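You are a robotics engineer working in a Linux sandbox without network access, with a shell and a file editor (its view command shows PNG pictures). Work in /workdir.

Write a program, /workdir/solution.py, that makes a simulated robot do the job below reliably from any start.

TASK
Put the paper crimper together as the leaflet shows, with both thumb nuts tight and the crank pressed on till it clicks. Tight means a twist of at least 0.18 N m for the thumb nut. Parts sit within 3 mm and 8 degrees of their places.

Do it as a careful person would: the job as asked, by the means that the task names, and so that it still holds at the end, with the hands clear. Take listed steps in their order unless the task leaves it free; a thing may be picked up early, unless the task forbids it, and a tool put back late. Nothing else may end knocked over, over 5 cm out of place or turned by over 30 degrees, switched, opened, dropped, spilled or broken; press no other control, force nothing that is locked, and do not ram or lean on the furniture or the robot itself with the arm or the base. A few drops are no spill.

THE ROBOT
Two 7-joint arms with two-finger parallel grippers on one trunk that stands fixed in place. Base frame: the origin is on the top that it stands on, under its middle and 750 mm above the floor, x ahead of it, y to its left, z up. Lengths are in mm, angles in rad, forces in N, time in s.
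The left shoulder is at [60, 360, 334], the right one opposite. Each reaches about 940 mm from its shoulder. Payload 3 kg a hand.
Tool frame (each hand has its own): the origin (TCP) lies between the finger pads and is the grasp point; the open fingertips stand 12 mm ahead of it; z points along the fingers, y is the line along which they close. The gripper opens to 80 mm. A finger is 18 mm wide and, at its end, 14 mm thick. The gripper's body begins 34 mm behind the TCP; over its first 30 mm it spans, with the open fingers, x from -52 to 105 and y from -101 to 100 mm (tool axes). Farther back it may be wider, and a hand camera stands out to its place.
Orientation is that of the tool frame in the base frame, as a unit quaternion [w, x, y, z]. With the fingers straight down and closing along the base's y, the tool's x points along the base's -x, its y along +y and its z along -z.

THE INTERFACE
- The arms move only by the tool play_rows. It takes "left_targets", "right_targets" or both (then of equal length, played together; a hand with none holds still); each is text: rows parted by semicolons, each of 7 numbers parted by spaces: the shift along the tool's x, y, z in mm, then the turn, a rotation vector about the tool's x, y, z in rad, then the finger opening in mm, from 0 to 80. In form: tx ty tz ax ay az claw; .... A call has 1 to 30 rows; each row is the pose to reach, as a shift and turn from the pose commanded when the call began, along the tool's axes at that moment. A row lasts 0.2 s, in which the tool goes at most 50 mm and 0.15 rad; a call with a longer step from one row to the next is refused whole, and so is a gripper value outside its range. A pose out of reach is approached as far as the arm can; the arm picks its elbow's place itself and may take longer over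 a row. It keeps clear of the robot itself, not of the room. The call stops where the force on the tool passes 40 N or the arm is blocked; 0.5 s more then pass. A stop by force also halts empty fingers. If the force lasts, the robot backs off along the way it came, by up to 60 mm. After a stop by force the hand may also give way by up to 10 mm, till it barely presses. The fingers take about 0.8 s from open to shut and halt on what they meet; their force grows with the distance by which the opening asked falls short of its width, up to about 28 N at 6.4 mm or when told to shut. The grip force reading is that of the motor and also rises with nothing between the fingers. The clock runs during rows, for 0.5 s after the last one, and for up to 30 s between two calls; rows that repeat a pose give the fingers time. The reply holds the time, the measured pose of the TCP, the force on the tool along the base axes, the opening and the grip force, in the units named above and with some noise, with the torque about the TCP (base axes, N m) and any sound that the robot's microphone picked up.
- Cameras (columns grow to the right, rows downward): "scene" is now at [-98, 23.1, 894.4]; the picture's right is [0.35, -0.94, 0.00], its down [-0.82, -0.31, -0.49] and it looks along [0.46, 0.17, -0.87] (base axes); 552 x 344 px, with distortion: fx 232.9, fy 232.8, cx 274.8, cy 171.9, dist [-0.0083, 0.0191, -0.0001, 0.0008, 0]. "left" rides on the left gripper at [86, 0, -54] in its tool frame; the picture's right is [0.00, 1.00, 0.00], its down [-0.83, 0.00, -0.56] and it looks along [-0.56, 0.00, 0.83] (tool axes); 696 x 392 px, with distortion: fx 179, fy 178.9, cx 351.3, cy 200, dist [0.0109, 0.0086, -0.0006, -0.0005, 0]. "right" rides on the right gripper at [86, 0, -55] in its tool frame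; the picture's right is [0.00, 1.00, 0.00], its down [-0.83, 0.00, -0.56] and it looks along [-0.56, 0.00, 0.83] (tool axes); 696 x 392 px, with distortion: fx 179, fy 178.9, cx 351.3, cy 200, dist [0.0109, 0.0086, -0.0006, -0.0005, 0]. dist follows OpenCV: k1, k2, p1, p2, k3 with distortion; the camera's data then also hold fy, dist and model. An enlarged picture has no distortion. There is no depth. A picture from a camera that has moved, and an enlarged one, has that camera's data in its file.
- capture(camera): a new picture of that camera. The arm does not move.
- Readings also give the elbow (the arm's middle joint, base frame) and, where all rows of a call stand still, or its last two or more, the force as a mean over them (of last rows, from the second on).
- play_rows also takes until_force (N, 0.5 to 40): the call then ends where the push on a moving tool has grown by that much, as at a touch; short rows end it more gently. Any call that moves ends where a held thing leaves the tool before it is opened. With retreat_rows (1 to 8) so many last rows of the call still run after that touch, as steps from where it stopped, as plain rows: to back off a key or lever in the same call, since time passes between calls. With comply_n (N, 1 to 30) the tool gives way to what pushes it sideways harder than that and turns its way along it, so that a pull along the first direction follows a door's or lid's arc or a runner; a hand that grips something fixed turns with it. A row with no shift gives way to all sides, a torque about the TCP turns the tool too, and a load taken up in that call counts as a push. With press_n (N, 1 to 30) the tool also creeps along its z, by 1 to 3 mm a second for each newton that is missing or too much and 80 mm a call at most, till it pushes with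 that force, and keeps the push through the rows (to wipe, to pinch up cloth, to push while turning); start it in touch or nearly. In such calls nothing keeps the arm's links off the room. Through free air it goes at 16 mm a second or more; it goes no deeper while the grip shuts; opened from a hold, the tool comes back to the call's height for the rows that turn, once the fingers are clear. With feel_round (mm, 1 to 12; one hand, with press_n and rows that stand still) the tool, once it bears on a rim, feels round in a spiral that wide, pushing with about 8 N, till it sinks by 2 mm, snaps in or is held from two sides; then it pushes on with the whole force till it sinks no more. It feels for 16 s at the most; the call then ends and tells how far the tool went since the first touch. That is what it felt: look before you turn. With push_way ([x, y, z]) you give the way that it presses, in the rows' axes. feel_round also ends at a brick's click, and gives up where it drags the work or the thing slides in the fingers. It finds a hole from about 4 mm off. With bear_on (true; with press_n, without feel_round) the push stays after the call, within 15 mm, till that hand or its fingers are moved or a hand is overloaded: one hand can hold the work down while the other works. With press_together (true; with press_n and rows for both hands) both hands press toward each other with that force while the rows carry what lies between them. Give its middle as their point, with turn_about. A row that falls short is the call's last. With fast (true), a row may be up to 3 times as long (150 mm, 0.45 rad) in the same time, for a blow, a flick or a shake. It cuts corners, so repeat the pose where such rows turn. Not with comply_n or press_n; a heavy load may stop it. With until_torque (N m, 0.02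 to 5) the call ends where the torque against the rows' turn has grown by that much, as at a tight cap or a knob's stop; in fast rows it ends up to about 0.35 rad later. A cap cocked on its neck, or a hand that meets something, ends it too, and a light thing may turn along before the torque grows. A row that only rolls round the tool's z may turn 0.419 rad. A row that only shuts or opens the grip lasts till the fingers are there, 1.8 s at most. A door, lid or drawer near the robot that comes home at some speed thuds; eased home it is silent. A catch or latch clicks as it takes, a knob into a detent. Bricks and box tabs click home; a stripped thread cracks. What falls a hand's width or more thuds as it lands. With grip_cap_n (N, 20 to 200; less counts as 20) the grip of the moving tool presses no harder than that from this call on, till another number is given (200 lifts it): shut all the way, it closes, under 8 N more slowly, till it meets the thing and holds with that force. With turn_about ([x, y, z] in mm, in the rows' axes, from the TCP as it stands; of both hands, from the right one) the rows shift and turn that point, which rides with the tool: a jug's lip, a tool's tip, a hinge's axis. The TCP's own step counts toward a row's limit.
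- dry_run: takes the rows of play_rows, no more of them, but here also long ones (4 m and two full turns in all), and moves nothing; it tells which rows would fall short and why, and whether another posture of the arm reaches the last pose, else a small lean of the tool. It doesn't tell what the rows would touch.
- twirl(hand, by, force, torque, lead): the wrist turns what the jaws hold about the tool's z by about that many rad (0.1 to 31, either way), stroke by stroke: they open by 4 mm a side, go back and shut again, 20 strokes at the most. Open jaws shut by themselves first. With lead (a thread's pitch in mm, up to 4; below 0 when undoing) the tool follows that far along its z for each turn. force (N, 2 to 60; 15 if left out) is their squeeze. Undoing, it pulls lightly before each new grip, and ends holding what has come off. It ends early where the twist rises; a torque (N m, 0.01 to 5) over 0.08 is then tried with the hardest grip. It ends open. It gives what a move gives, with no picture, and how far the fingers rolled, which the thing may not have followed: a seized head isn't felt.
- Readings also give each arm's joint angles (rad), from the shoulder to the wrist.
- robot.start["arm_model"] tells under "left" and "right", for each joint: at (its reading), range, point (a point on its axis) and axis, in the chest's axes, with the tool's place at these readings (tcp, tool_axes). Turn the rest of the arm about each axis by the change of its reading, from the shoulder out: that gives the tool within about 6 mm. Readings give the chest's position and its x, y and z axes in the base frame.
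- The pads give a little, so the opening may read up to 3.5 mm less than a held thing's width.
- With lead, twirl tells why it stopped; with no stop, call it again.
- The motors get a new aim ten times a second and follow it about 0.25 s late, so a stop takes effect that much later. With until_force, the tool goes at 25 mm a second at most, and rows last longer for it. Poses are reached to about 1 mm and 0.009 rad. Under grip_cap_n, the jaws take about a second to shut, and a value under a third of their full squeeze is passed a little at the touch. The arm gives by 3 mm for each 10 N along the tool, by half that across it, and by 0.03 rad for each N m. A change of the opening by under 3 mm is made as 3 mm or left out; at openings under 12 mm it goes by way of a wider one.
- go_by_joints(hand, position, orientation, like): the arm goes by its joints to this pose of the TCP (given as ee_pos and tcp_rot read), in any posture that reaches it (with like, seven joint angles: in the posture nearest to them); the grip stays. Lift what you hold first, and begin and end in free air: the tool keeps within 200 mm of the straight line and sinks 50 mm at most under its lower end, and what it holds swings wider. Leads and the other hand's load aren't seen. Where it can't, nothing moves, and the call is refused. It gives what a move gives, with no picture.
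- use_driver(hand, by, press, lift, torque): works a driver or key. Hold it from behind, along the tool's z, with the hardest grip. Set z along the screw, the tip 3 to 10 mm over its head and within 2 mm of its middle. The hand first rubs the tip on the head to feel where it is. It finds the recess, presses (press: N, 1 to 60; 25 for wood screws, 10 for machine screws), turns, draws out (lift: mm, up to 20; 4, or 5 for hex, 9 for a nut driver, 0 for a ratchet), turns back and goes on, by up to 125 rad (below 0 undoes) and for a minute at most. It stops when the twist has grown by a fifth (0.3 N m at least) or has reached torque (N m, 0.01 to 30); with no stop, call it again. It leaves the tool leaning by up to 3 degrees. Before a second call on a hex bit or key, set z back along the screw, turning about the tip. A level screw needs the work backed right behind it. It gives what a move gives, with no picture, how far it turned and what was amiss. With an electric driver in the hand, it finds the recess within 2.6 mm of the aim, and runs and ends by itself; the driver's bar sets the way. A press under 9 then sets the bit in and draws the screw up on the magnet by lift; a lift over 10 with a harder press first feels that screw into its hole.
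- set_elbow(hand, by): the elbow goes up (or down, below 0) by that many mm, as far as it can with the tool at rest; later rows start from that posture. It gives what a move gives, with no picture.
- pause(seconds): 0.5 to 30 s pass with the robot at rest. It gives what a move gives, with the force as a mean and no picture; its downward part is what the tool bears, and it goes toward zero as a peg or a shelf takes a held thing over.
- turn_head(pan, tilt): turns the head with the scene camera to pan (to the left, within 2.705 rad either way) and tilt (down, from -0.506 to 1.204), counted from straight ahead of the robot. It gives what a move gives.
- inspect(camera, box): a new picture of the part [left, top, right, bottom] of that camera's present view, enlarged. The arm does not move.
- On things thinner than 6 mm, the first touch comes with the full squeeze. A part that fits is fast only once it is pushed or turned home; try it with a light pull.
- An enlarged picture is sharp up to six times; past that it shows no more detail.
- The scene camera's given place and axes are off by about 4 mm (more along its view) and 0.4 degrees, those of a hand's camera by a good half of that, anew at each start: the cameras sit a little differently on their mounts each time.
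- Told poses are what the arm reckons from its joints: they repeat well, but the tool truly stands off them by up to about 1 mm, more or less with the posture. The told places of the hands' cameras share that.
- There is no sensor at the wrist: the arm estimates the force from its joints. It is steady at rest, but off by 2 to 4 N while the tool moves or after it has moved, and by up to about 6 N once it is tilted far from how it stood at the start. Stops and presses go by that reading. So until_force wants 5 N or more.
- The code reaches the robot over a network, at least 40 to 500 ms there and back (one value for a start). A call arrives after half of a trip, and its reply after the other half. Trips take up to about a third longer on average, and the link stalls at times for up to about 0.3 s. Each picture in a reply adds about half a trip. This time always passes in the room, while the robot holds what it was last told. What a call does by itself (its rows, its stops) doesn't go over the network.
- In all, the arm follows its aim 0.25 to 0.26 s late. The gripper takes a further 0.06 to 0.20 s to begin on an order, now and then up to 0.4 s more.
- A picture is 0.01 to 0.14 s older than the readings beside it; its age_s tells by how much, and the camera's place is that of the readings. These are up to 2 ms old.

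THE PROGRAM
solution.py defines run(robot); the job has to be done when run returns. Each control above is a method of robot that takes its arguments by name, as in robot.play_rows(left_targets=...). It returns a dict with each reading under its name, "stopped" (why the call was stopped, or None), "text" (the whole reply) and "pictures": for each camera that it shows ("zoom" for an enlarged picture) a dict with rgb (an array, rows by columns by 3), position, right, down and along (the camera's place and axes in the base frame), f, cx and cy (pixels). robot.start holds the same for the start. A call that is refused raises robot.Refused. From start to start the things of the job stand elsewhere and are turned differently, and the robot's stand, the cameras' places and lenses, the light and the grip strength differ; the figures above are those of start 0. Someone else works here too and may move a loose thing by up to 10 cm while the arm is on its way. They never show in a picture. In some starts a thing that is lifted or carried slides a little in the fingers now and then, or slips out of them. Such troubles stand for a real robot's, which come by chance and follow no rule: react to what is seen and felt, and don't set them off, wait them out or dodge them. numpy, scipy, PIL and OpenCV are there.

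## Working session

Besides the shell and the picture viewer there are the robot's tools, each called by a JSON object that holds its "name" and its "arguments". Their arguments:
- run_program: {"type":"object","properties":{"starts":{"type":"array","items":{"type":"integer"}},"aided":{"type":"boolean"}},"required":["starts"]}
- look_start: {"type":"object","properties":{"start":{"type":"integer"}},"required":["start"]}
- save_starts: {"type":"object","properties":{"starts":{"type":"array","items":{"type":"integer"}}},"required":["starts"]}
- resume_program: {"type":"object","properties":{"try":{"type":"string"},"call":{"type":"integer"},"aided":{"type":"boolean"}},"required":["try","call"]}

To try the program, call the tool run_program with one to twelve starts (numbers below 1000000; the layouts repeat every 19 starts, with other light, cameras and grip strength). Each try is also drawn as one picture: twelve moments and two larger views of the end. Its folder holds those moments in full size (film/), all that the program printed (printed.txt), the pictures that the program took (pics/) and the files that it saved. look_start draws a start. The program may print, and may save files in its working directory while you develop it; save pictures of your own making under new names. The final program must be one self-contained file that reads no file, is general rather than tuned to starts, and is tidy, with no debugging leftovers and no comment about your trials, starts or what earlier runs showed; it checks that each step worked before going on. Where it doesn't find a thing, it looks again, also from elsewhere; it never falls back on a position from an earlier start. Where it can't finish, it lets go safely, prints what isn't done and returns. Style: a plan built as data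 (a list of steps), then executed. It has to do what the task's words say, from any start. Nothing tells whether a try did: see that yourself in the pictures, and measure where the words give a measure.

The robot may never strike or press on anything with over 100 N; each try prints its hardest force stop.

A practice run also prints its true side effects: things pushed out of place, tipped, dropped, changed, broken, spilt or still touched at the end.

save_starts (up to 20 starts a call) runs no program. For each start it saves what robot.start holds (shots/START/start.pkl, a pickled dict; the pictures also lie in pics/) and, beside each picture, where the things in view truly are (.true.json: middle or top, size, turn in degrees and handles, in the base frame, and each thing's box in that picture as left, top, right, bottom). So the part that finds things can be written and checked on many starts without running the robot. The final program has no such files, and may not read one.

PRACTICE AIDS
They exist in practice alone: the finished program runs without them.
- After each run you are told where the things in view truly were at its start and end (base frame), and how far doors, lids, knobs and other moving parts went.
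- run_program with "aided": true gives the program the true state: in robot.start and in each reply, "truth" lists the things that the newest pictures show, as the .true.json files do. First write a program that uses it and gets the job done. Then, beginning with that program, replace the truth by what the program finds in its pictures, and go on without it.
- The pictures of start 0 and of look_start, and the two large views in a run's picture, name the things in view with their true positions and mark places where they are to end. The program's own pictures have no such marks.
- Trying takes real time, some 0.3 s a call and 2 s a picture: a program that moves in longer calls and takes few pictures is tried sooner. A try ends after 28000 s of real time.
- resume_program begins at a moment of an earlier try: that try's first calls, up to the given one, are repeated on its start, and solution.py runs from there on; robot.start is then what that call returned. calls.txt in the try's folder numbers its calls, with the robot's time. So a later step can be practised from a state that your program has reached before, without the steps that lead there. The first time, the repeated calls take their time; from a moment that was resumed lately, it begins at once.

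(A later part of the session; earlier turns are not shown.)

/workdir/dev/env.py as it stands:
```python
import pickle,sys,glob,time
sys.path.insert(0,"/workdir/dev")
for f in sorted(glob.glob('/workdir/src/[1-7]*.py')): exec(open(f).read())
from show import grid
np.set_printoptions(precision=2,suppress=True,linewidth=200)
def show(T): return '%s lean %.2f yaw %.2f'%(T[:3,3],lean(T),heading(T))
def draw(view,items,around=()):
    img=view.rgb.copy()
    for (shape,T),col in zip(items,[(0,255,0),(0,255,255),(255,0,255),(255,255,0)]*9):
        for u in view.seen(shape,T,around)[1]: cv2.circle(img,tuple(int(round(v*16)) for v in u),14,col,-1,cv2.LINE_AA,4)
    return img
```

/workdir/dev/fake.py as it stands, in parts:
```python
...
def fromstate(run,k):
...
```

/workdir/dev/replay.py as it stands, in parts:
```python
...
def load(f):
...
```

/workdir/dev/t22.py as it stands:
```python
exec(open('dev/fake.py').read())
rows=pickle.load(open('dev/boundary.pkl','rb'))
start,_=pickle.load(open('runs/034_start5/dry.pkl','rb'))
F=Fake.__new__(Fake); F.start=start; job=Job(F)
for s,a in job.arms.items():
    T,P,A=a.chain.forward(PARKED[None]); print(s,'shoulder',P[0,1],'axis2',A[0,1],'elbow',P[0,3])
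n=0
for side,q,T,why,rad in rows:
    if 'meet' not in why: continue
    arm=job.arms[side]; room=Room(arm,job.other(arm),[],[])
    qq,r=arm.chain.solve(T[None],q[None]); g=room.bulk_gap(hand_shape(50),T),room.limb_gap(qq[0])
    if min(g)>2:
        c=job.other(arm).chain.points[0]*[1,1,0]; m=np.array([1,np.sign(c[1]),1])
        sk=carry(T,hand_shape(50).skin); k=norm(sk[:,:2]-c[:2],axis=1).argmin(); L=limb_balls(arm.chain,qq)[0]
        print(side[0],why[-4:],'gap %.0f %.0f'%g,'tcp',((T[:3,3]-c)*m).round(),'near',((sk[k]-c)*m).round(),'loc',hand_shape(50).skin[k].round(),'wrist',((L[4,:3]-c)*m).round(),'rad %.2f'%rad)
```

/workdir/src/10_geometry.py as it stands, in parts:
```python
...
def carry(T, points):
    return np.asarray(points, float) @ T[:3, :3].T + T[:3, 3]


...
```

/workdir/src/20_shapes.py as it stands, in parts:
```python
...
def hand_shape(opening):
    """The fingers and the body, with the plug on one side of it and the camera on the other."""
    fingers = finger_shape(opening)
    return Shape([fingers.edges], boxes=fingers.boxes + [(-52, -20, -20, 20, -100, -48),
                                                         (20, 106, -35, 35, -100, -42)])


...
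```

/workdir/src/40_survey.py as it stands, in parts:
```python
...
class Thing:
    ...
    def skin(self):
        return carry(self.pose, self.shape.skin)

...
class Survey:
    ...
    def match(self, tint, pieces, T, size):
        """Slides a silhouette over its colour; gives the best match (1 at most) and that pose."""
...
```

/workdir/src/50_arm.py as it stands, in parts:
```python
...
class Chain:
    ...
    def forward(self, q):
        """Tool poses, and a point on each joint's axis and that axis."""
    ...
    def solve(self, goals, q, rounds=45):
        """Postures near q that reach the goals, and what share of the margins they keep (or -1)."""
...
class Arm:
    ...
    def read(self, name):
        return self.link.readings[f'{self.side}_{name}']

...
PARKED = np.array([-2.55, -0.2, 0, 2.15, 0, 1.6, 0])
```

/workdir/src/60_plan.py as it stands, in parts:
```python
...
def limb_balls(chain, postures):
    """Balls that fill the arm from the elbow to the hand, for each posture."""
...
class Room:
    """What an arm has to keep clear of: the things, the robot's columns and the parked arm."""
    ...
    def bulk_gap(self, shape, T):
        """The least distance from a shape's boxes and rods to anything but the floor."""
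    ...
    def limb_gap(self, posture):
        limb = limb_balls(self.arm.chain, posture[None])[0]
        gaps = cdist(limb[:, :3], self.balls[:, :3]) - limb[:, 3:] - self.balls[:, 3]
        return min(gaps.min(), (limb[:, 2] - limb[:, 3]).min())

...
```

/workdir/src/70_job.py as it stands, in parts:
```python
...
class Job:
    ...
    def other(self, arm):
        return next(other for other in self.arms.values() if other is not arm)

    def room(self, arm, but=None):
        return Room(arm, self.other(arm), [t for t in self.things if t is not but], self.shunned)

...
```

```bash
cd /workdir && export OMP_NUM_THREADS=1 && cat > dev/t30.py <<'E'
exec(open('dev/fake.py').read())
job=fromstate('035_start6',3)
arm=job.arms['right']; room=Room(arm,job.other(arm),[],[])
q=np.array([0.97,0.85,0.57,1.13,-0.44,1.28,-2.13])
T=arm.chain.forward(q[None])[0][0]; print(T)
T[:3,3]=[246,372,185]
qq,r=arm.chain.solve(T[None],q[None]); print(qq,r)
print(room.bulk_gap(hand_shape(0),T),room.limb_gap(qq[0]))
print(job.other(arm).chain.points, limb_balls(job.other(arm).chain,PARKED[None])[0])
print(limb_balls(arm.chain,qq)[0])
c=job.other(arm).chain.points[0]*[1,1,0]
sk=carry(T,hand_shape(0).skin); k=norm(sk[:,:2]-c[:2],axis=1).argmin(); print(sk[k]-c, hand_shape(0).skin[k])
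E
python3 dev/t30.py; python3 dev/t22.py
```

```text
[[  0.88   0.47   0.   250.11]
 [  0.47  -0.88  -0.   371.85]
 [  0.     0.    -1.   243.18]
 [  0.     0.     0.     1.  ]]
[[ 1.13  0.84  0.29  1.21 -0.24  1.13 -2.2 ]] [2.22]
20.0 12.562582681285335
[[ 60.1 360.  334.1]
 [ 60.1 360.  334.1]
 [-39.  327.2 632.4]
 [ 36.  300.6 654.4]
 [385.4 232.3 488.6]
 [385.4 232.3 488.6]
 [472.5 220.4 381.5]] [[  45.05  370.04  660.26   70.  ]
 [ -35.29  424.04  643.88   62.  ]
 [-115.64  478.03  627.51   58.  ]
 [-195.99  532.03  611.13   55.  ]
 [-276.34  586.03  594.76   62.  ]
 [-321.38  616.23  498.27   50.  ]
 [-337.86  627.3   544.16   50.  ]
 [-354.34  638.37  590.05   50.  ]]
[[161.11 -88.89 485.75  70.  ]
 [179.17   4.75 462.4   62.  ]
 [197.22  98.4  439.05  58.  ]
 [215.28 192.04 415.69  55.  ]
 [233.34 285.68 392.34  62.  ]
 [245.69 372.56 325.    50.  ]
 [245.58 372.76 375.    50.  ]
 [245.47 372.95 425.    50.  ]]
[130.53   5.12 232.91] [-52. -20. -48.]
left shoulder [ 59.7 360.1 334.1] axis2 [-0.56 -0.83  0.  ] elbow [ 44.75 370.2  660.26]
right shoulder [  59.7 -359.9  334.1] axis2 [ 0.56 -0.83  0.  ] elbow [  44.72 -369.97  660.27]
r body gap 3 6 tcp [  53. -197.   30.] near [  24. -100.  130.] loc [  -4. -101. -100.] wrist [  64. -284.  237.] rad 0.00
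r body gap 3 27 tcp [  53. -197.   30.] near [  26. -100.   69.] loc [ -18. -101.  -34.] wrist [  97. -249.  244.] rad 0.00
r body gap 3 20 tcp [  53. -197.  110.] near [  26. -100.  149.] loc [ -18. -101.  -34.] wrist [  99. -251.  324.] rad 0.00
r body gap 5 3 tcp [ 98. -98.  30.] near [ 72. -76.  95.] loc [-52.  20. -48.] wrist [  52. -237.  201.] rad 0.00
r body gap 5 4 tcp [ 113. -113.   30.] near [ 79. -69.  78.] loc [-52. -20. -48.] wrist [ 114. -201.  237.] rad 0.00
r body gap 6 36 tcp [ 96. -96.  30.] near [ 84. -65.  95.] loc [-52. -20. -48.] wrist [ 110. -204.  227.] rad 0.00
r body gap 3 4 tcp [ 96. -96. 110.] near [ 71. -75. 175.] loc [-52.  20. -48.] wrist [  65. -248.  273.] rad 0.00
r  arm gap 3 18 tcp [213. -57.  30.] near [101. -24. 113.] loc [ -18.  101. -100.] wrist [179. -52. 252.] rad 0.00
r body gap 6 44 tcp [132. -35.  30.] near [ 98. -39.  95.] loc [-52.  20. -48.] wrist [ 152. -149.  223.] rad 0.00
r body gap 3 40 tcp [132. -35.  30.] near [101. -22.  95.] loc [-52. -20. -48.] wrist [185. -93. 241.] rad 0.00
r  arm gap 14 21 tcp [224. -60. 110.] near [112. -27. 193.] loc [ -18.  101. -100.] wrist [188. -55. 332.] rad 0.00
r  arm gap 20 30 tcp [237. -64. 170.] near [125. -31. 253.] loc [ -18.  101. -100.] wrist [198. -58. 391.] rad 0.00
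r  arm gap 20 47 tcp [258. -69. 240.] near [146. -36. 323.] loc [ -18.  101. -100.] wrist [214. -63. 460.] rad 0.00
r  arm gap 8 12 tcp [170. -46. 240.] near [115. -39. 288.] loc [-52. -20. -48.] wrist [ 155. -132.  447.] rad 0.00
r  arm gap 3 25 tcp [141.  25. 110.] near [ 91. -48. 150.] loc [-22.  88. -34.] wrist [171. -96. 297.] rad 0.00
r  arm gap 20 5 tcp [264.  46. 110.] near [173.  41. 179.] loc [ -52.  -17. -100.] wrist [188. -62. 292.] rad 0.00
r body gap 3 29 tcp [  53. -197.   30.] near [  26. -100.   70.] loc [ 22. 101. -34.] wrist [  97. -251.  244.] rad 0.00
r body gap 2 24 tcp [  53. -196.  110.] near [ 26. -99. 150.] loc [ 22. 101. -34.] wrist [ 100. -253.  322.] rad 0.00
r body gap 3 49 tcp [ 146. -146.   30.] near [ 73. -73.  64.] loc [-22. 101. -34.] wrist [ 140. -233.  237.] rad 0.00
r body gap 8 60 tcp [ 152. -151.   30.] near [ 91. -59. 119.] loc [  -3.  101. -100.] wrist [ 180. -156.  253.] rad 0.00
r body gap 4 15 tcp [ 97. -97.  30.] near [ 72. -75.  95.] loc [-52.  20. -48.] wrist [  66. -250.  192.] rad 0.00
r body gap 4 49 tcp [ 148. -148.  110.] near [ 87. -56. 200.] loc [  -2.  101. -100.] wrist [ 177. -153.  333.] rad 0.00
r body gap 6 8 tcp [ 99. -98. 110.] near [ 73. -76. 175.] loc [-52.  20. -48.] wrist [  69. -252.  271.] rad 0.00
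r body gap 5 22 tcp [209. -56.  30.] near [ 92. -51. 113.] loc [  18.  101. -100.] wrist [ 176. -212.  189.] rad 0.00
r  arm gap 3 20 tcp [213. -57.  30.] near [102. -21. 113.] loc [ -18.  101. -100.] wrist [180. -51. 252.] rad 0.00
r  arm gap 16 23 tcp [225. -60. 110.] near [114. -24. 193.] loc [ -18.  101. -100.] wrist [191. -54. 332.] rad 0.00
r  arm gap 8 18 tcp [222. -60. 170.] near [111. -23. 253.] loc [ -18.  101. -100.] wrist [187. -53. 392.] rad 0.00
r  arm gap 20 44 tcp [256. -69. 240.] near [145. -33. 323.] loc [ -18.  101. -100.] wrist [214. -61. 461.] rad 0.00
r  arm gap 20 6 tcp [266.  47. 110.] near [129.  27. 156.] loc [ 106.   10. -100.] wrist [182. -59. 289.] rad 0.00
r  arm gap 20 5 tcp [266.  47. 170.] near [129.  27. 216.] loc [ 106.   10. -100.] wrist [181. -59. 349.] rad 0.00
r  arm gap 15 24 tcp [238.  42. 240.] near [121.  47. 323.] loc [  18.  101. -100.] wrist [ 190. -114.  395.] rad 0.00
r body gap 2 17 tcp [  53. -196.   30.] near [ 29. -98.  70.] loc [ 22. 101. -34.] wrist [  92. -249.  245.] rad 0.00
r  arm gap 20 5 tcp [266.  47. 170.] near [130.  23. 216.] loc [ 106.    2. -100.] wrist [179. -57. 350.] rad 0.00
r  arm gap 5 25 tcp [190.  33. 240.] near [106.  49. 323.] loc [106. -35. -42.] wrist [213. -89. 427.] rad 0.00
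r  arm gap 20 5 tcp [266.  47. 240.] near [130.  23. 286.] loc [ 106.    2. -100.] wrist [176. -57. 418.] rad 0.00
l body gap 4 7 tcp [  53. -198.   30.] near [  25. -101.  130.] loc [  -4.  101. -100.] wrist [  65. -285.  237.] rad 0.00
l body gap 3 28 tcp [  53. -197.   30.] near [  23. -100.   70.] loc [-22. 101. -34.] wrist [  97. -249.  244.] rad 0.00
l body gap 9 2 tcp [  46. -172.   30.] near [ 80. -74.  64.] loc [-22. 101. -34.] wrist [  60. -259.  237.] rad 0.00
l body gap 5 3 tcp [ 113. -113.   30.] near [ 79. -69.  78.] loc [-52.  20. -48.] wrist [ 114. -201.  237.] rad 0.00
l body gap 6 37 tcp [ 96. -96.  30.] near [ 84. -65.  95.] loc [-52.  20. -48.] wrist [ 111. -204.  227.] rad 0.00
l body gap 5 4 tcp [ 98. -97.  30.] near [ 72. -76.  95.] loc [-52. -20. -48.] wrist [  53. -238.  200.] rad 0.00
l body gap 3 5 tcp [ 96. -96. 110.] near [ 71. -75. 175.] loc [-52. -20. -48.] wrist [  67. -248.  273.] rad 0.00
l body gap 3 40 tcp [132. -35.  30.] near [101. -22.  95.] loc [-52.  20. -48.] wrist [185. -93. 241.] rad 0.00
l body gap 4 2 tcp [154. -41.  30.] near [ 99. -31.  78.] loc [-52. -20. -48.] wrist [ 146. -129.  237.] rad 0.00
l body gap 6 44 tcp [132. -35.  30.] near [ 98. -38.  95.] loc [-52. -20. -48.] wrist [ 152. -149.  223.] rad 0.00
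l  arm gap 6 21 tcp [216. -58.  30.] near [103. -25. 113.] loc [ -18. -101. -100.] wrist [181. -52. 252.] rad 0.00
l  arm gap 15 22 tcp [225. -60. 110.] near [113. -27. 193.] loc [ -18. -101. -100.] wrist [189. -55. 332.] rad 0.00
l  arm gap 20 30 tcp [237. -63. 170.] near [125. -30. 253.] loc [ -18. -101. -100.] wrist [198. -58. 391.] rad 0.00
l  arm gap 8 12 tcp [170. -45. 240.] near [115. -39. 288.] loc [-52.  20. -48.] wrist [ 155. -132.  447.] rad 0.00
l  arm gap 20 47 tcp [258. -69. 240.] near [146. -36. 323.] loc [ -18. -101. -100.] wrist [214. -62. 460.] rad 0.00
l  arm gap 20 6 tcp [265.  47. 110.] near [174.  42. 179.] loc [ -52.   17. -100.] wrist [189. -62. 292.] rad 0.00
l  arm gap 5 27 tcp [144.  25. 110.] near [ 87. -58. 150.] loc [ -22. -101.  -34.] wrist [175. -95. 297.] rad 0.00
l body gap 3 28 tcp [  53. -197.   30.] near [ 26. -99.  70.] loc [  22. -101.  -34.] wrist [  97. -251.  244.] rad 0.00
l body gap 6 14 tcp [ 99. -98.  30.] near [ 73. -76.  95.] loc [-52. -20. -48.] wrist [  64. -249.  193.] rad 0.00
l body gap 3 49 tcp [ 146. -146.   30.] near [ 73. -72.  64.] loc [ -22. -101.  -34.] wrist [ 139. -233.  237.] rad 0.00
l body gap 8 60 tcp [ 152. -151.   30.] near [ 91. -59. 119.] loc [  -3. -101. -100.] wrist [ 180. -156.  253.] rad 0.00
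l body gap 6 5 tcp [ 99. -98. 110.] near [ 73. -76. 175.] loc [-52. -20. -48.] wrist [  67. -251.  272.] rad 0.00
l body gap 3 49 tcp [ 148. -148.  110.] near [ 87. -56. 200.] loc [  -2. -101. -100.] wrist [ 177. -152.  333.] rad 0.00
l  arm gap 3 19 tcp [213. -57.  30.] near [102. -21. 113.] loc [ -18. -101. -100.] wrist [180. -51. 252.] rad 0.00
l body gap 5 21 tcp [209. -56.  30.] near [ 92. -51. 113.] loc [  18. -101. -100.] wrist [ 175. -211.  189.] rad 0.00
l  arm gap 15 22 tcp [224. -60. 110.] near [113. -24. 193.] loc [ -18. -101. -100.] wrist [190. -54. 332.] rad 0.00
l  arm gap 8 18 tcp [222. -59. 170.] near [111. -23. 253.] loc [ -18. -101. -100.] wrist [186. -53. 392.] rad 0.00
l  arm gap 20 43 tcp [256. -68. 240.] near [145. -32. 323.] loc [ -18. -101. -100.] wrist [213. -61. 461.] rad 0.00
l  arm gap 20 6 tcp [266.  47. 110.] near [129.  27. 156.] loc [ 106.  -10. -100.] wrist [182. -59. 289.] rad 0.00
l  arm gap 20 5 tcp [266.  47. 170.] near [129.  27. 216.] loc [ 106.  -10. -100.] wrist [180. -59. 349.] rad 0.00
l  arm gap 17 25 tcp [239.  42. 240.] near [122.  47. 323.] loc [  18. -101. -100.] wrist [ 190. -113.  395.] rad 0.00
l  arm gap 20 5 tcp [266.  47. 170.] near [130.  23. 216.] loc [ 106.   -2. -100.] wrist [180. -57. 350.] rad 0.00
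l  arm gap 7 26 tcp [192.  34. 240.] near [108.  49. 323.] loc [106.  35. -42.] wrist [215. -88. 427.] rad 0.00
```

```bash
cd /workdir && grep -n "o056_held" runs/035_start24/trace.txt | cut -c1-100; awk '/CHAOS drop thumb/{on=1} on' runs/035_start24/trace.txt | grep -v "^      \|inspect" | cut -c1-260 | head -90
```

```text
538: HOLD o056_held shift [-2.68 -0.07  6.84] turn [-0.02 -4.58  0.86] sup 0.51 [262.78 -67.76  98.5
 CHAOS drop thumb nut pitch 40  [ 274.07 -224.69  104.15] lean 39.8 yaw -105.2
   331 t463 play left_ta=2 rows ..0 0 0 0 0 0 80 -> l [271.1, -235.2, 116.1] F [-0.5, -1.2, -1.2] Tz 0.23 w 79.9 
   332 t465 play left_ta=2 rows ..0 0 0 0 0 0 0 -> l [271.1, -235.2, 116.1] F [-0.5, -1.2, -1.2] Tz 0.23 w 0.0 
 SETBACK the thumb nut is no longer in the hand
   333 t466 play left_ta=3 rows ..0 0 -25 -0 -0 -0 0 -> l [271.1, -235.2, 116.1] F [-0.4, -1.3, -1.1] Tz 0.24 w 0.0 ['left hand out of reach, approached as far as the arm can: row 1 (row 1: the arm would meet the other arm; short by 8.0 mm and 0.0 rad)']
   334 t468 go_b like=[0.56, 0.47, 0.75, 1.73, -0.49, 1.75, 0.04] positio=[300.0, -99.13, 260.56] -> l [299.4, -98.9, 260.2] F [-0.7, -1.8, -1.3] Tz -0.02 w 0.0 
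   335 t471 go_b like=[-0.9, -0.6, 0.0, 2.42, 0.0, 1.32, 0.0] positio=[290.24, 650.02, 419.04] -> l [290.1, 650.3, 418.8] F [-0.5, 0.0, -0.6] Tz -0.05 w 0.0 
   336 t474 go_b like=[-2.55, -0.2, 0.0, 2.15, 0.0, 1.6, 0.0] positio=[-275.21, 585.12, 368.93] -> l [-275.8, 585.0, 369.1] F [-0.3, -0.2, 0.3] Tz -0.07 w 0.0 
   337 t476 turn pan=0.0 tilt=1.15 -> l [-275.4, 585.4, 369.1] F [-0.2, -0.3, 0.4] Tz -0.05 w 0.0 
   338 capture 
 STOCK o044_survey missing []
 GRASP thumb nut None 0.1s
   345 t484 go_b like=[-0.6, -0.6, 0.0, 2.42, 0.0, 1.32, 0.0] positio=[365.7, 569.01, 419.04] -> l [365.5, 568.9, 418.9] F [-0.5, -0.6, 0.0] Tz -0.09 w 0.0 
   346 t486 play left_ta=2 rows ..0 0 0 0 0 0 70 -> l [365.5, 568.9, 419.0] F [-0.1, -0.3, 0.6] Tz -0.13 w 69.6 
   347 t490 go_b like=[1.03, 0.18, 0.04, 2.01, 0.33, 1.02, -1.53] positio=[300.0, -166.44, 267.7] -> l [299.3, -166.7, 267.5] F [-0.2, 0.0, 0.0] Tz -0.05 w 69.6 
   348 t491 go_b like=[1.28, 0.72, -0.01, 1.58, 0.41, 0.98, -2.12] positio=[213.08, -299.42, 109.2] -> l [213.1, -299.7, 108.8] F [-1.0, -0.7, 0.1] Tz -0.23 w 69.6 
   349 t492 play left_ta=2 rows ..0 0 0 0 0 -0.79 70 -> l [212.8, -299.0, 109.3] F [-0.3, -0.7, -0.5] Tz -0.1 w 69.6 
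   351 t494 play left_ta=2 rows ..0 0 0 0 0 0.79 70 -> l [213.3, -299.4, 109.2] F [-1.8, 0.1, -0.4] Tz 0.1 w 69.6 
 LOCATE o045_thumb_nut True [ 179.23 -300.86    5.2 ] lean 0.0 yaw -0.0 moved [-1.4   0.98 -4.52] sup 0.75 mid [ 179.2 -300.9   12.2] TRUE [179.0, -301.0, 13.0] yaw 112.0 tilt 0  0.3s
 GRASP thumb nut ('left', 'grip', [4], 'w', 27, 'cant', 0, 'cost 1.7', 'direct', True, '[ 182.63 -299.95   23.  ]', '[-0.45 -0.12 -0.88]') 0.8s
   353 t496 play left_ta=2 rows ..0 0 0 0 0 0 34 -> l [213.1, -299.8, 109.3] F [-1.3, 0.4, -0.9] Tz 0.11 w 33.7 
   354 t498 go_b like=[1.18, 0.69, 0.06, 1.67, 0.58, 0.91, -2.06] positio=[225.71, -288.41, 106.02] -> l [226.0, -288.7, 106.2] F [-1.2, -0.4, -0.2] Tz -0.03 w 33.7 
 STILL True  thumb nut [-0.18 -0.13 -0.01] across 0.1 sup 0.78
   356 dry_run 
   357 t499 play left_ta=1 rows ..0 -0 40 0 0 -0 34 -> l [207.6, -293.5, 70.9] F [-0.4, -0.6, 0.3] Tz -0.05 w 33.7 
   358 t502 play left_ta=13 rows ..-0 0 55 -0 -0 -0 34 until_f=10 -> l [182.9, -300.4, 22.2] F [-0.9, -0.1, 1.1] Tz -0.04 w 33.7 
   359 t503 play left_ta=2 rows ..0 0 0 0 0 0 0 -> l [183.0, -300.4, 22.2] F [-0.8, -0.1, 1.2] Tz -0.02 w 26.7 
   360 t504 play left_ta=3 rows ..-9.39 -0 -17.66 0 -0 0 0 -> l [182.2, -300.1, 42.3] F [-0.8, 0.3, -0.3] Tz 0.02 w 26.7 
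   361 t506 play left_ta=3 rows ..-34.99 -0 -65.8 -0 0 -0 0 -> l [182.9, -299.6, 116.3] F [-1.6, -1.4, -0.9] Tz -0.05 w 26.7 
   362 t508 go_b like=[0.88, 0.13, 0.02, 2.5, 0.21, 0.98, -2.92] positio=[266.97, 53.01, 117.0] -> l [267.0, 53.3, 116.7] F [-0.8, -1.2, -1.3] Tz 0.06 w 26.7 
   363 t510 play left_ta=3 rows ..0 0 0 0 0 -1.22 0 -> l [266.6, 53.2, 116.7] F [-1.7, 0.4, 0.6] Tz -0.13 w 26.7 
   365 t511 play left_ta=3 rows ..0 0 0 0 0 1.22 0 -> l [266.5, 52.8, 116.5] F [-1.7, -0.8, -0.4] Tz -0.06 w 26.7 
 LOCATE o046_base True [264.48 -10.18  -0.15] lean 0.0 yaw -90.1 moved [ 0.65  0.05 -0.15] sup 0.64 mid [264.5 -10.2  37.7] TRUE [265.0, -10.0, 38.0] yaw -90.0 tilt 0  0.1s
 HOLD o047_held shift [ 2.71  0.13 -1.55] turn [-0.02  5.88  0.23] sup 0.59 [266.53  52.7   99.63] lean 5.9 yaw 150.9 mid [265.9  53.  106.6] TRUE [264.0, 54.0, 107.0] yaw 67.0 tilt 0
 TIP [ 0.31 -0.01]
   368 dry_run 
   369 t512 play left_ta=1 rows ..1.6 -0.65 5.06 0 -0.1 0.01 0 -> l [266.5, 53.7, 111.9] F [-1.2, -1.3, -0.3] Tz -0.04 w 26.7 
   370 t513 play left_ta=1 rows ..9.48 -0.01 14.11 -0 -0 -0 0 -> l [266.3, 54.0, 95.0] F [-1.4, -0.4, 0.0] Tz 0.04 w 26.7 
   371 t515 play left_ta=7 rows ..4.15 0 6.18 -0 -0 -0 0 until_f=10 -> l [266.4, 53.7, 91.6] F [-0.2, -1.7, 1.3] Tz -0.09 w 26.7 ["stopped in row 7 (left hand): the force on the tool changed by as much as was asked; the commanded pose now lies on the row's lin
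   372 t520 play left_ta=2 rows ..0 0 0 0 0 0 0 press_n=9 push_wa=[0.56, -0.0, 0.83] feel_ro=2.5 -> l [268.3, 52.0, 86.5] F [0.3, -1.6, 0.6] Tz -0.07 w 26.7 ['the left tool went since the first touch: [1.9, -1.8, -5.2]', 'stopped in row 2 (left hand): it sank 
   373 t521 play left_ta=2 rows ..0 0 0 0 0 0 35.7 -> l [268.3, 52.0, 86.5] F [-0.1, -1.1, 0.6] Tz -0.06 w 35.6 
   374 t523 play left_ta=3 rows ..-0 0 -25 -0 -0 -0 35.7 -> l [280.6, 45.3, 108.0] F [-0.8, -0.7, 0.3] Tz -0.05 w 35.6 
   375 t523 play left_ta=1 rows ..-8.95 0.02 -13.34 -0 -0 -0 35.7 -> l [280.4, 45.2, 123.5] F [-1.6, -1.0, 0.3] Tz -0.17 w 35.6 
   376 t525 play left_ta=3 rows ..0 0 0 0 0 -1.22 35.7 -> l [280.6, 45.2, 123.4] F [-0.6, -0.5, 0.6] Tz 0.04 w 35.6 
   378 t526 play left_ta=3 rows ..0 0 0 0 0 1.22 35.7 -> l [280.1, 44.9, 123.4] F [-0.9, -1.0, -1.0] Tz -0.15 w 35.6 
 LOCATE o048_base True [263.96  -9.98  -0.16] lean 0.0 yaw -90.0 moved [-0.52  0.2  -0.16] sup 0.64 mid [264.  -10.   37.6] TRUE [265.0, -10.0, 38.0] yaw -90.0 tilt 0  0.1s
 LOCATE o049_thumb_nut True [264.33  55.29  70.35] lean 0.0 yaw 150.0 moved [ 0.41  0.27 -0.19] sup 0.58 mid [264.3  55.3  77.4] TRUE [265.0, 54.0, 77.0] yaw 68.0 tilt 0 onbase [-65.27   0.41  70.51] lean 0.0 yaw -120.0 0.1s
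STEP 9 first thumb nut tight call 379 t 526.3
   380 t530 go_b like=[0.55, -0.29, 0.08, 2.59, 0.23, 1.29, -2.26] positio=[300.0, 138.53, 243.74] -> l [300.1, 138.4, 243.9] F [-1.1, -0.9, -0.6] Tz -0.03 w 35.6 
   381 t533 go_b like=[-0.9, -0.6, 0.0, 2.42, 0.0, 1.32, 0.0] positio=[290.24, 650.02, 419.04] -> l [290.1, 649.8, 419.0] F [-0.1, -0.5, -0.1] Tz -0.04 w 35.6 
   382 t537 go_b like=[-2.55, -0.2, 0.0, 2.15, 0.0, 1.6, 0.0] positio=[-275.21, 585.12, 368.93] -> l [-275.7, 585.2, 369.1] F [0.5, 0.5, -1.4] Tz -0.07 w 35.6 
   383 t541 go_b like=[-0.6, -0.6, 0.0, 2.42, 0.0, 1.32, 0.0] positio=[365.47, -569.4, 419.28] -> r [365.4, -569.6, 419.5] F [-0.6, -0.2, -0.4] Tz 0.18 w 36.3 
   384 t542 go_b like=[-0.36, -0.98, -0.02, 2.64, -0.07, 1.47, -0.55] positio=[300.0, -468.98, 419.41] -> r [299.9, -468.7, 419.5] F [1.5, 0.6, -2.1] Tz 0.19 w 36.3 
   385 t545 go_b like=[0.76, 0.13, 0.34, 2.53, -0.09, 0.5, -2.23] positio=[264.33, 55.29, 131.76] -> r [264.1, 55.9, 131.1] F [0.1, -1.3, 0.7] Tz 0.25 w 36.3 
   386 t546 play right_t=3 rows ..0 0 0 0 0 1.22 36.4 -> r [264.6, 55.5, 132.0] F [-1.1, -0.3, -2.4] Tz 0.19 w 36.3 
   388 t548 play right_t=3 rows ..0 0 0 0 0 -1.22 36.4 -> r [264.1, 55.2, 131.9] F [0.3, -0.9, 0.7] Tz 0.15 w 36.3 
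 LOCATE o050_base True [264.79 -10.86   0.1 ] lean 0.0 yaw -90.1 moved [ 0.82 -0.89  0.1 ] sup 0.60 mid [264.8 -10.9  37.9] TRUE [265.0, -10.0, 38.0] yaw -90.0 tilt 0  0.1s
 LOCATE o051_thumb_nut True [264.8   53.48  69.69] lean 2.2 yaw -37.0 moved [-0.15 -0.65 -0.92] sup 0.66 mid [264.6  53.6  76.7] TRUE [265.0, 54.0, 77.0] yaw 68.0 tilt 0 onbase [-64.35  -0.15  69.6 ] lean 2.2 yaw 53.1 0.0s
   390 dry_run 
   391 t549 play right_t=1 rows ..-0.02 1.87 23.66 -0 0 0 36.4 -> r [265.0, 53.5, 107.9] F [-0.7, 0.3, 1.0] Tz 0.25 w 36.3 
   392 t551 play right_t=5 rows ..0 0 22 0 0 0 36.4 until_f=10 -> r [264.7, 53.3, 86.4] F [1.1, -0.2, 1.0] Tz 0.32 w 36.3 
   393 t552 play right_t=2 rows ..0 0 0 0 0 0 0 -> r [264.8, 53.0, 86.5] F [1.6, -2.4, 0.6] Tz 0.31 w 26.7 
   394 t555 play right_t=10 rows ..0 0 0.76 0 0 3.8 0 press_n=6 -> r [264.8, 53.1, 85.4] F [0.2, -0.6, 3.7] Tz 0.26 w 26.7 
   395 t557 play right_t=2 rows ..0 0 0 0 0 0 36 -> r [264.8, 53.3, 84.0] F [0.2, 1.3, 1.3] Tz 0.31 w 35.6 
   396 t559 play right_t=10 rows ..0 0 0 0 0 -3.8 36 -> r [265.1, 53.2, 84.0] F [-1.6, 0.0, -1.5] Tz 0.11 w 35.6 
   397 t560 play right_t=2 rows ..0 0 0 0 0 0 0 -> r [265.0, 53.0, 84.0] F [-1.1, -1.7, 0.1] Tz 0.08 w 25.7 
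   398 t564 play right_t=10 rows ..0 0 0.76 0 0 3.8 0 until_t=0.25 -> r [264.7, 53.2, 83.5] F [-0.2, 0.2, -0.7] Tz 0.13 w 25.4 
   399 t565 play right_t=2 rows ..0 0 0 0 0 0 36 -> r [264.7, 53.4, 83.7] F [0.3, 0.3, -0.6] Tz 0.16 w 36.3 
   400 t568 play right_t=10 rows ..0 0 0 0 0 -3.8 36 -> r [264.8, 53.1, 83.2] F [0.3, 0.4, 1.3] Tz 0.17 w 36.3 
   401 t569 play right_t=1 rows ..0.1 -0.37 -0.69 -0 -0 0.01 36 -> r [264.8, 53.6, 84.5] F [-0.5, 0.2, 0.7] Tz 0.09 w 36.3 
   402 t570 play right_t=2 rows ..0 0 0 0 0 0 0 -> r [264.8, 53.0, 84.2] F [0.3, -2.5, 0.8] Tz 0.13 w 25.7 
   403 t573 play right_t=10 rows ..0 0 0.76 0 0 3.8 0 until_t=0.25 -> r [265.2, 52.8, 83.3] F [2.9, -5.1, 0.2] Tz 0.08 w 25.4 
   404 t575 play right_t=2 rows ..0 0 0 0 0 0 36 -> r [265.2, 52.8, 83.3] F [0.9, -0.6, -0.7] Tz 0.09 w 36.3 
   405 t578 play right_t=10 rows ..0 0 0 0 0 -3.81 36 -> r [264.9, 53.9, 82.7] F [0.7, 0.1, 0.7] Tz 0.12 w 36.3 
   406 t579 play right_t=2 rows ..0 0 0 0 0 0 0 -> r [265.4, 53.5, 83.5] F [0.1, -3.1, 1.9] Tz 0.11 w 25.4 
   407 t582 play right_t=10 rows ..0 0 0.76 0 0 3.8 0 until_t=0.25 -> r [264.8, 53.2, 82.8] F [0.0, -0.3, -0.6] Tz 0.13 w 25.4 
   408 t583 play right_t=2 rows ..0 0 0 0 0 0 36 -> r [264.8, 53.3, 82.8] F [-0.1, 0.3, -0.6] Tz 0.15 w 36.3 
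   409 t586 play right_t=10 rows ..0 0 0 0 0 -3.79 36 -> r [265.1, 53.7, 82.3] F [-0.3, -1.0, 0.7] Tz 0.24 w 36.3 
   410 t587 play right_t=2 rows ..0 0 0 0 0 0 0 -> r [265.1, 53.4, 81.7] F [0.4, -3.3, 1.3] Tz 0.25 w 26.1 
   411 t590 play right_t=10 rows ..0 0 0.76 0 0 3.8 0 until_t=0.25 -> r [264.9, 53.3, 81.4] F [-1.4, 0.0, 1.1] Tz 0.25 w 26.1 
   412 t591 play right_t=2 rows ..0 0 0 0 0 0 36 -> r [264.9, 53.3, 81.3] F [-0.7, 0.2, 0.8] Tz 0.26 w 36.0 
   413 t593 play right_t=10 rows ..0 0 0 0 0 -3.8 36 -> r [264.8, 53.4, 81.3] F [0.2, 0.1, 0.5] Tz 0.14 w 36.0 
   414 t594 play right_t=1 rows ..0 -0 -0.68 0 0 0.01 36 -> r [264.8, 53.5, 82.7] F [-1.2, -1.0, 0.0] Tz 0.07 w 36.0 
   415 t595 play right_t=2 rows ..0 0 0 0 0 0 0 -> r [264.9, 53.2, 82.7] F [-0.5, -2.0, 0.1] Tz 0.08 w 26.7 
   416 t599 play right_t=10 rows ..0 0 0.76 0 0 3.8 0 until_t=0.25 -> r [265.2, 53.3, 82.0] F [-1.1, -2.6, 1.1] Tz 0.16 w 26.7 
   417 t600 play right_t=2 rows ..0 0 0 0 0 0 36 -> r [265.3, 54.3, 82.0] F [-0.5, -0.7, 0.5] Tz 0.18 w 35.6 
   418 t603 play right_t=10 rows ..0 0 0 0 0 -3.8 36 -> r [264.4, 53.9, 81.5] F [0.8, 0.5, 0.8] Tz 0.2 w 35.6 
   419 t604 play right_t=2 rows ..0 0 0 0 0 0 0 -> r [265.0, 53.2, 81.6] F [2.4, -2.8, 0.2] Tz 0.23 w 27.1 
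   420 t607 play right_t=10 rows ..0 0 0.76 0 0 3.8 0 until_t=0.25 -> r [265.0, 53.1, 80.7] F [-0.1, 0.0, 1.3] Tz 0.19 w 27.1 
   421 t608 play right_t=2 rows ..0 0 0 0 0 0 36 -> r [265.0, 53.2, 80.7] F [0.1, -0.1, 1.3] Tz 0.21 w 36.0 
```

```bash
cd /workdir && grep -h " HOLD" runs/03[1245]_*/trace.txt runs/029_*/trace.txt runs/030_*/trace.txt 2>/dev/null | wc -l; python3 - <<'E'
import re,glob,numpy as np,pickle
rows=[]
for f in sorted(glob.glob('/workdir/runs/03[0-5]_*/trace.txt')):
    for l in open(f):
        if l.startswith(' HOLD'):
            m=re.match(r' HOLD (\S+) shift \[(.*?)\] turn \[(.*?)\] sup (\S+) .*mid \[(.*?)\] TRUE \[(.*?)\] yaw (\S+) tilt (\S+)',l)
            if not m: continue
            d=pickle.load(open(f.replace('trace.txt',m[1]+'.pkl'),'rb'))
            sh=np.array(m[2].split(),float); mid=np.array(m[5].split(),float); tr=np.array(m[6].split(','),float)
            e=(mid-tr)@d['tool'][:3,:3]
            rows.append((d['kind'],f.split('/')[-2],m[1],sh,float(m[4]),e,np.array(m[3].split(),float)))
np.set_printoptions(precision=1,suppress=True)
for k in sorted({r[0] for r in rows}):
    R=[r for r in rows if r[0]==k]; s=np.array([r[4] for r in R]); e=np.array([r[5] for r in R])
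    print(k,len(R),'sup',np.percentile(s,[0,5,25,50,100]).round(2).tolist(),'err med',np.median(e,0))
    for r in R:
        if np.abs(r[5]-np.median(e,0)).max()>1.8 or np.abs(r[3]).max()>3: print('   ',r[1],r[2],'shift',r[3],'turn',r[6],'sup',r[4],'err',r[5]-np.median(e,0))
E
```

```text
247
bridge 28 sup [0.53, 0.61, 0.68, 0.7, 0.75] err med [ 0.1  0.2 -0.5]
    031_start3 o029_held shift [-0.4  0.5 -0.4] turn [-0.  -1.  -0.1] sup 0.59 err [-2.6  0.   0.9]
    035_start1 o041_held shift [ 2.6 -0.4 -1.2] turn [-0.   0.7 -0.9] sup 0.71 err [ 2.7 -0.8 -0.4]
    035_start8 o031_held shift [ 1.2  0.2 -1.1] turn [ 0.  -0.3 -0.5] sup 0.71 err [ 2.1  0.4 -0.5]
crank 23 sup [0.54, 0.57, 0.68, 0.76, 0.83] err med [0.5 0.  0.5]
    032_start25 o054_held shift [ 2.8 -0.1 -2.3] turn [ 0.4 -0.1  0.9] sup 0.81 err [ 2.4 -0.1 -1.4]
    032_start37 o051_held shift [ 2.  -0.1 -3.2] turn [0.2 2.8 2.2] sup 0.83 err [ 3.2  0.  -3.1]
    035_start1 o073_held shift [ 3.4 -0.2 -1.1] turn [ 0.4 -1.3  0.4] sup 0.77 err [ 0.6 -0.2 -1.6]
    035_start4 o063_held shift [ 2.1 -0.4 -1.4] turn [ 0.2 -1.5 -0.4] sup 0.77 err [ 0.3 -0.8 -1.8]
drive roller 29 sup [0.72, 0.75, 0.83, 0.84, 0.91] err med [ 0.   0.4 -0.6]
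    031_start3 o013_held shift [ 0.1  0.8 -0.5] turn [ 0.  -0.3 -0.3] sup 0.77 err [-2.1  0.6  0.6]
idler roller 30 sup [0.69, 0.77, 0.8, 0.83, 0.91] err med [-0.3  0.2 -0.6]
    031_start13 o006_held shift [0.3 0.2 3. ] turn [ 0.1  0.1 -0.1] sup 0.8 err [ 2.2 -0.3 -0.2]
    031_start8 o007_held shift [ 0.   1.1 -0.3] turn [ 0.  -0.4 -0.4] sup 0.69 err [-2.5  0.7  1.3]
    032_start20 o007_held shift [ 1.1 -0.5  4.6] turn [ 0.1 -0.3  0.3] sup 0.79 err [ 1.2 -1.  -0.5]
    032_start22 o007_held shift [ 1.1  0.4 -3.5] turn [-0.1  0.3 -0. ] sup 0.86 err [-0.6 -0.2  0.4]
    035_start1 o007_held shift [ 0.4 -0.1 -2.5] turn [ 0.   0.3 -0.3] sup 0.87 err [ 2.3 -0.1 -0.3]
    035_start10 o008_held shift [-0.1  0.8  5.1] turn [-0.1  0.1 -0.2] sup 0.85 err [ 1.1  0.  -0.5]
    035_start24 o012_held shift [-1.1  0.   8.9] turn [-0.1  0.2 -0.3] sup 0.84 err [ 0.7  0.4 -0.3]
sleeve 57 sup [0.45, 0.6, 0.85, 0.89, 0.94] err med [ 0.2  0.1 -0.6]
    031_start13 o023_held shift [-1.   0.2 -0.1] turn [-0.   0.2  1.4] sup 0.69 err [-0.4  0.7  2.4]
    031_start17 o023_held shift [ 1.8  0.9 -2. ] turn [-0.4  0.3  0. ] sup 0.9 err [ 2.1  0.7 -0.9]
    031_start3 o024_held shift [ 3.5 -0.5 -1.4] turn [ 0.1  0.2 -0. ] sup 0.92 err [ 3.1 -1.  -0.6]
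    031_start9 o022_held shift [-1.4  0.5  0.7] turn [-0.   3.1 -0.1] sup 0.83 err [-0.7 -0.1  2.2]
    032_start33 o017_held shift [-1.9 -0.2 -1.9] turn [-0.1 -6.  -0.2] sup 0.47 err [-3.9  0.1  3.9]
    032_start33 o026_held shift [-1.3  0.5 -0.6] turn [0.  3.  0.5] sup 0.9 err [0.6 0.1 2.1]
    032_start37 o023_held shift [-2.9  0.1  1.1] turn [-0.  -3.5 -0.7] sup 0.45 err [-1.8 -0.1  0.6]
    035_start30 o031_held shift [-2.8 -0.2  1.7] turn [-0.  -2.8 -0.4] sup 0.81 err [-2.2 -0.1  3.6]
    035_start7 o037_held shift [-2.6  0.5  0.9] turn [-0.   2.7 -0.2] sup 0.8 err [-1.6 -0.1  1.9]
thumb nut 54 sup [0.51, 0.59, 0.72, 0.82, 0.9] err med [ 0.5  0.1 -0.3]
    031_start13 o045_held shift [ 2.2 -0.5 -3. ] turn [-0.2  0.   0. ] sup 0.84 err [ 2.1  0.  -1.7]
    031_start3 o034_held shift [ 1.4  0.5 -3.4] turn [ 0.   0.5 -0. ] sup 0.85 err [ 2.8  0.5 -1.5]
    031_start3 o036_held shift [ 1.  -0.1 -0.8] turn [-0.5  6.4  1.4] sup 0.81 err [ 3.6 -0.1 -1.1]
    031_start3 o038_held shift [-0.1 -0.7  0. ] turn [-0.2  0.2  0.8] sup 0.63 err [ 1.8 -0.3 -2.8]
    031_start3 o040_held shift [-0.4 -0.2 -0.1] turn [ 0.  -0.1 -0. ] sup 0.66 err [ 2.  -1.  -2.4]
    031_start4 o043_held shift [ 2.8  0.4 -3.5] turn [ 0.2  0.3 -0. ] sup 0.85 err [ 2.1 -0.2 -1.3]
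    031_start9 o032_held shift [ 2.4 -0.2 -2.6] turn [ 0.2 -2.   0.2] sup 0.8 err [ 2.3  0.2 -1. ]
    031_start9 o042_held shift [ 2.6  0.6 -2.9] turn [-0.1  1.5  0.1] sup 0.81 err [ 1.9  0.5 -1.3]
    032_start29 o044_held shift [-0.1  0.9 -0.2] turn [ 0.1 -0.   1.3] sup 0.88 err [-1.8  0.9  2. ]
    035_start1 o050_held shift [-1.1  0.4 -1.3] turn [-0.2 -2.  -0.2] sup 0.82 err [-1.9 -0.4  0.4]
    035_start10 o040_held shift [-1.1 -0.7  1.8] turn [-0.1 -1.3 -0.9] sup 0.8 err [-1.8 -0.3  2.2]
    035_start24 o056_held shift [-2.7 -0.1  6.8] turn [-0.  -4.6  0.9] sup 0.51 err [ 3.9 -0.8 -2.5]
    035_start4 o044_held shift [ 0.6  0.5 -3. ] turn [ 0.1  0.2 -0. ] sup 0.82 err [-0.4  0.9 -0.3]
    035_start5 o044_held shift [ 3.3  0.1 -1.7] turn [ 0.   6.8 -0.5] sup 0.6 err [ 3.9 -0.3 -0.5]
    035_start7 o057_held shift [ 0.4 -0.5  4.1] turn [-0.3  1.   0.1] sup 0.9 err [-0.8 -0.2  0.3]
```

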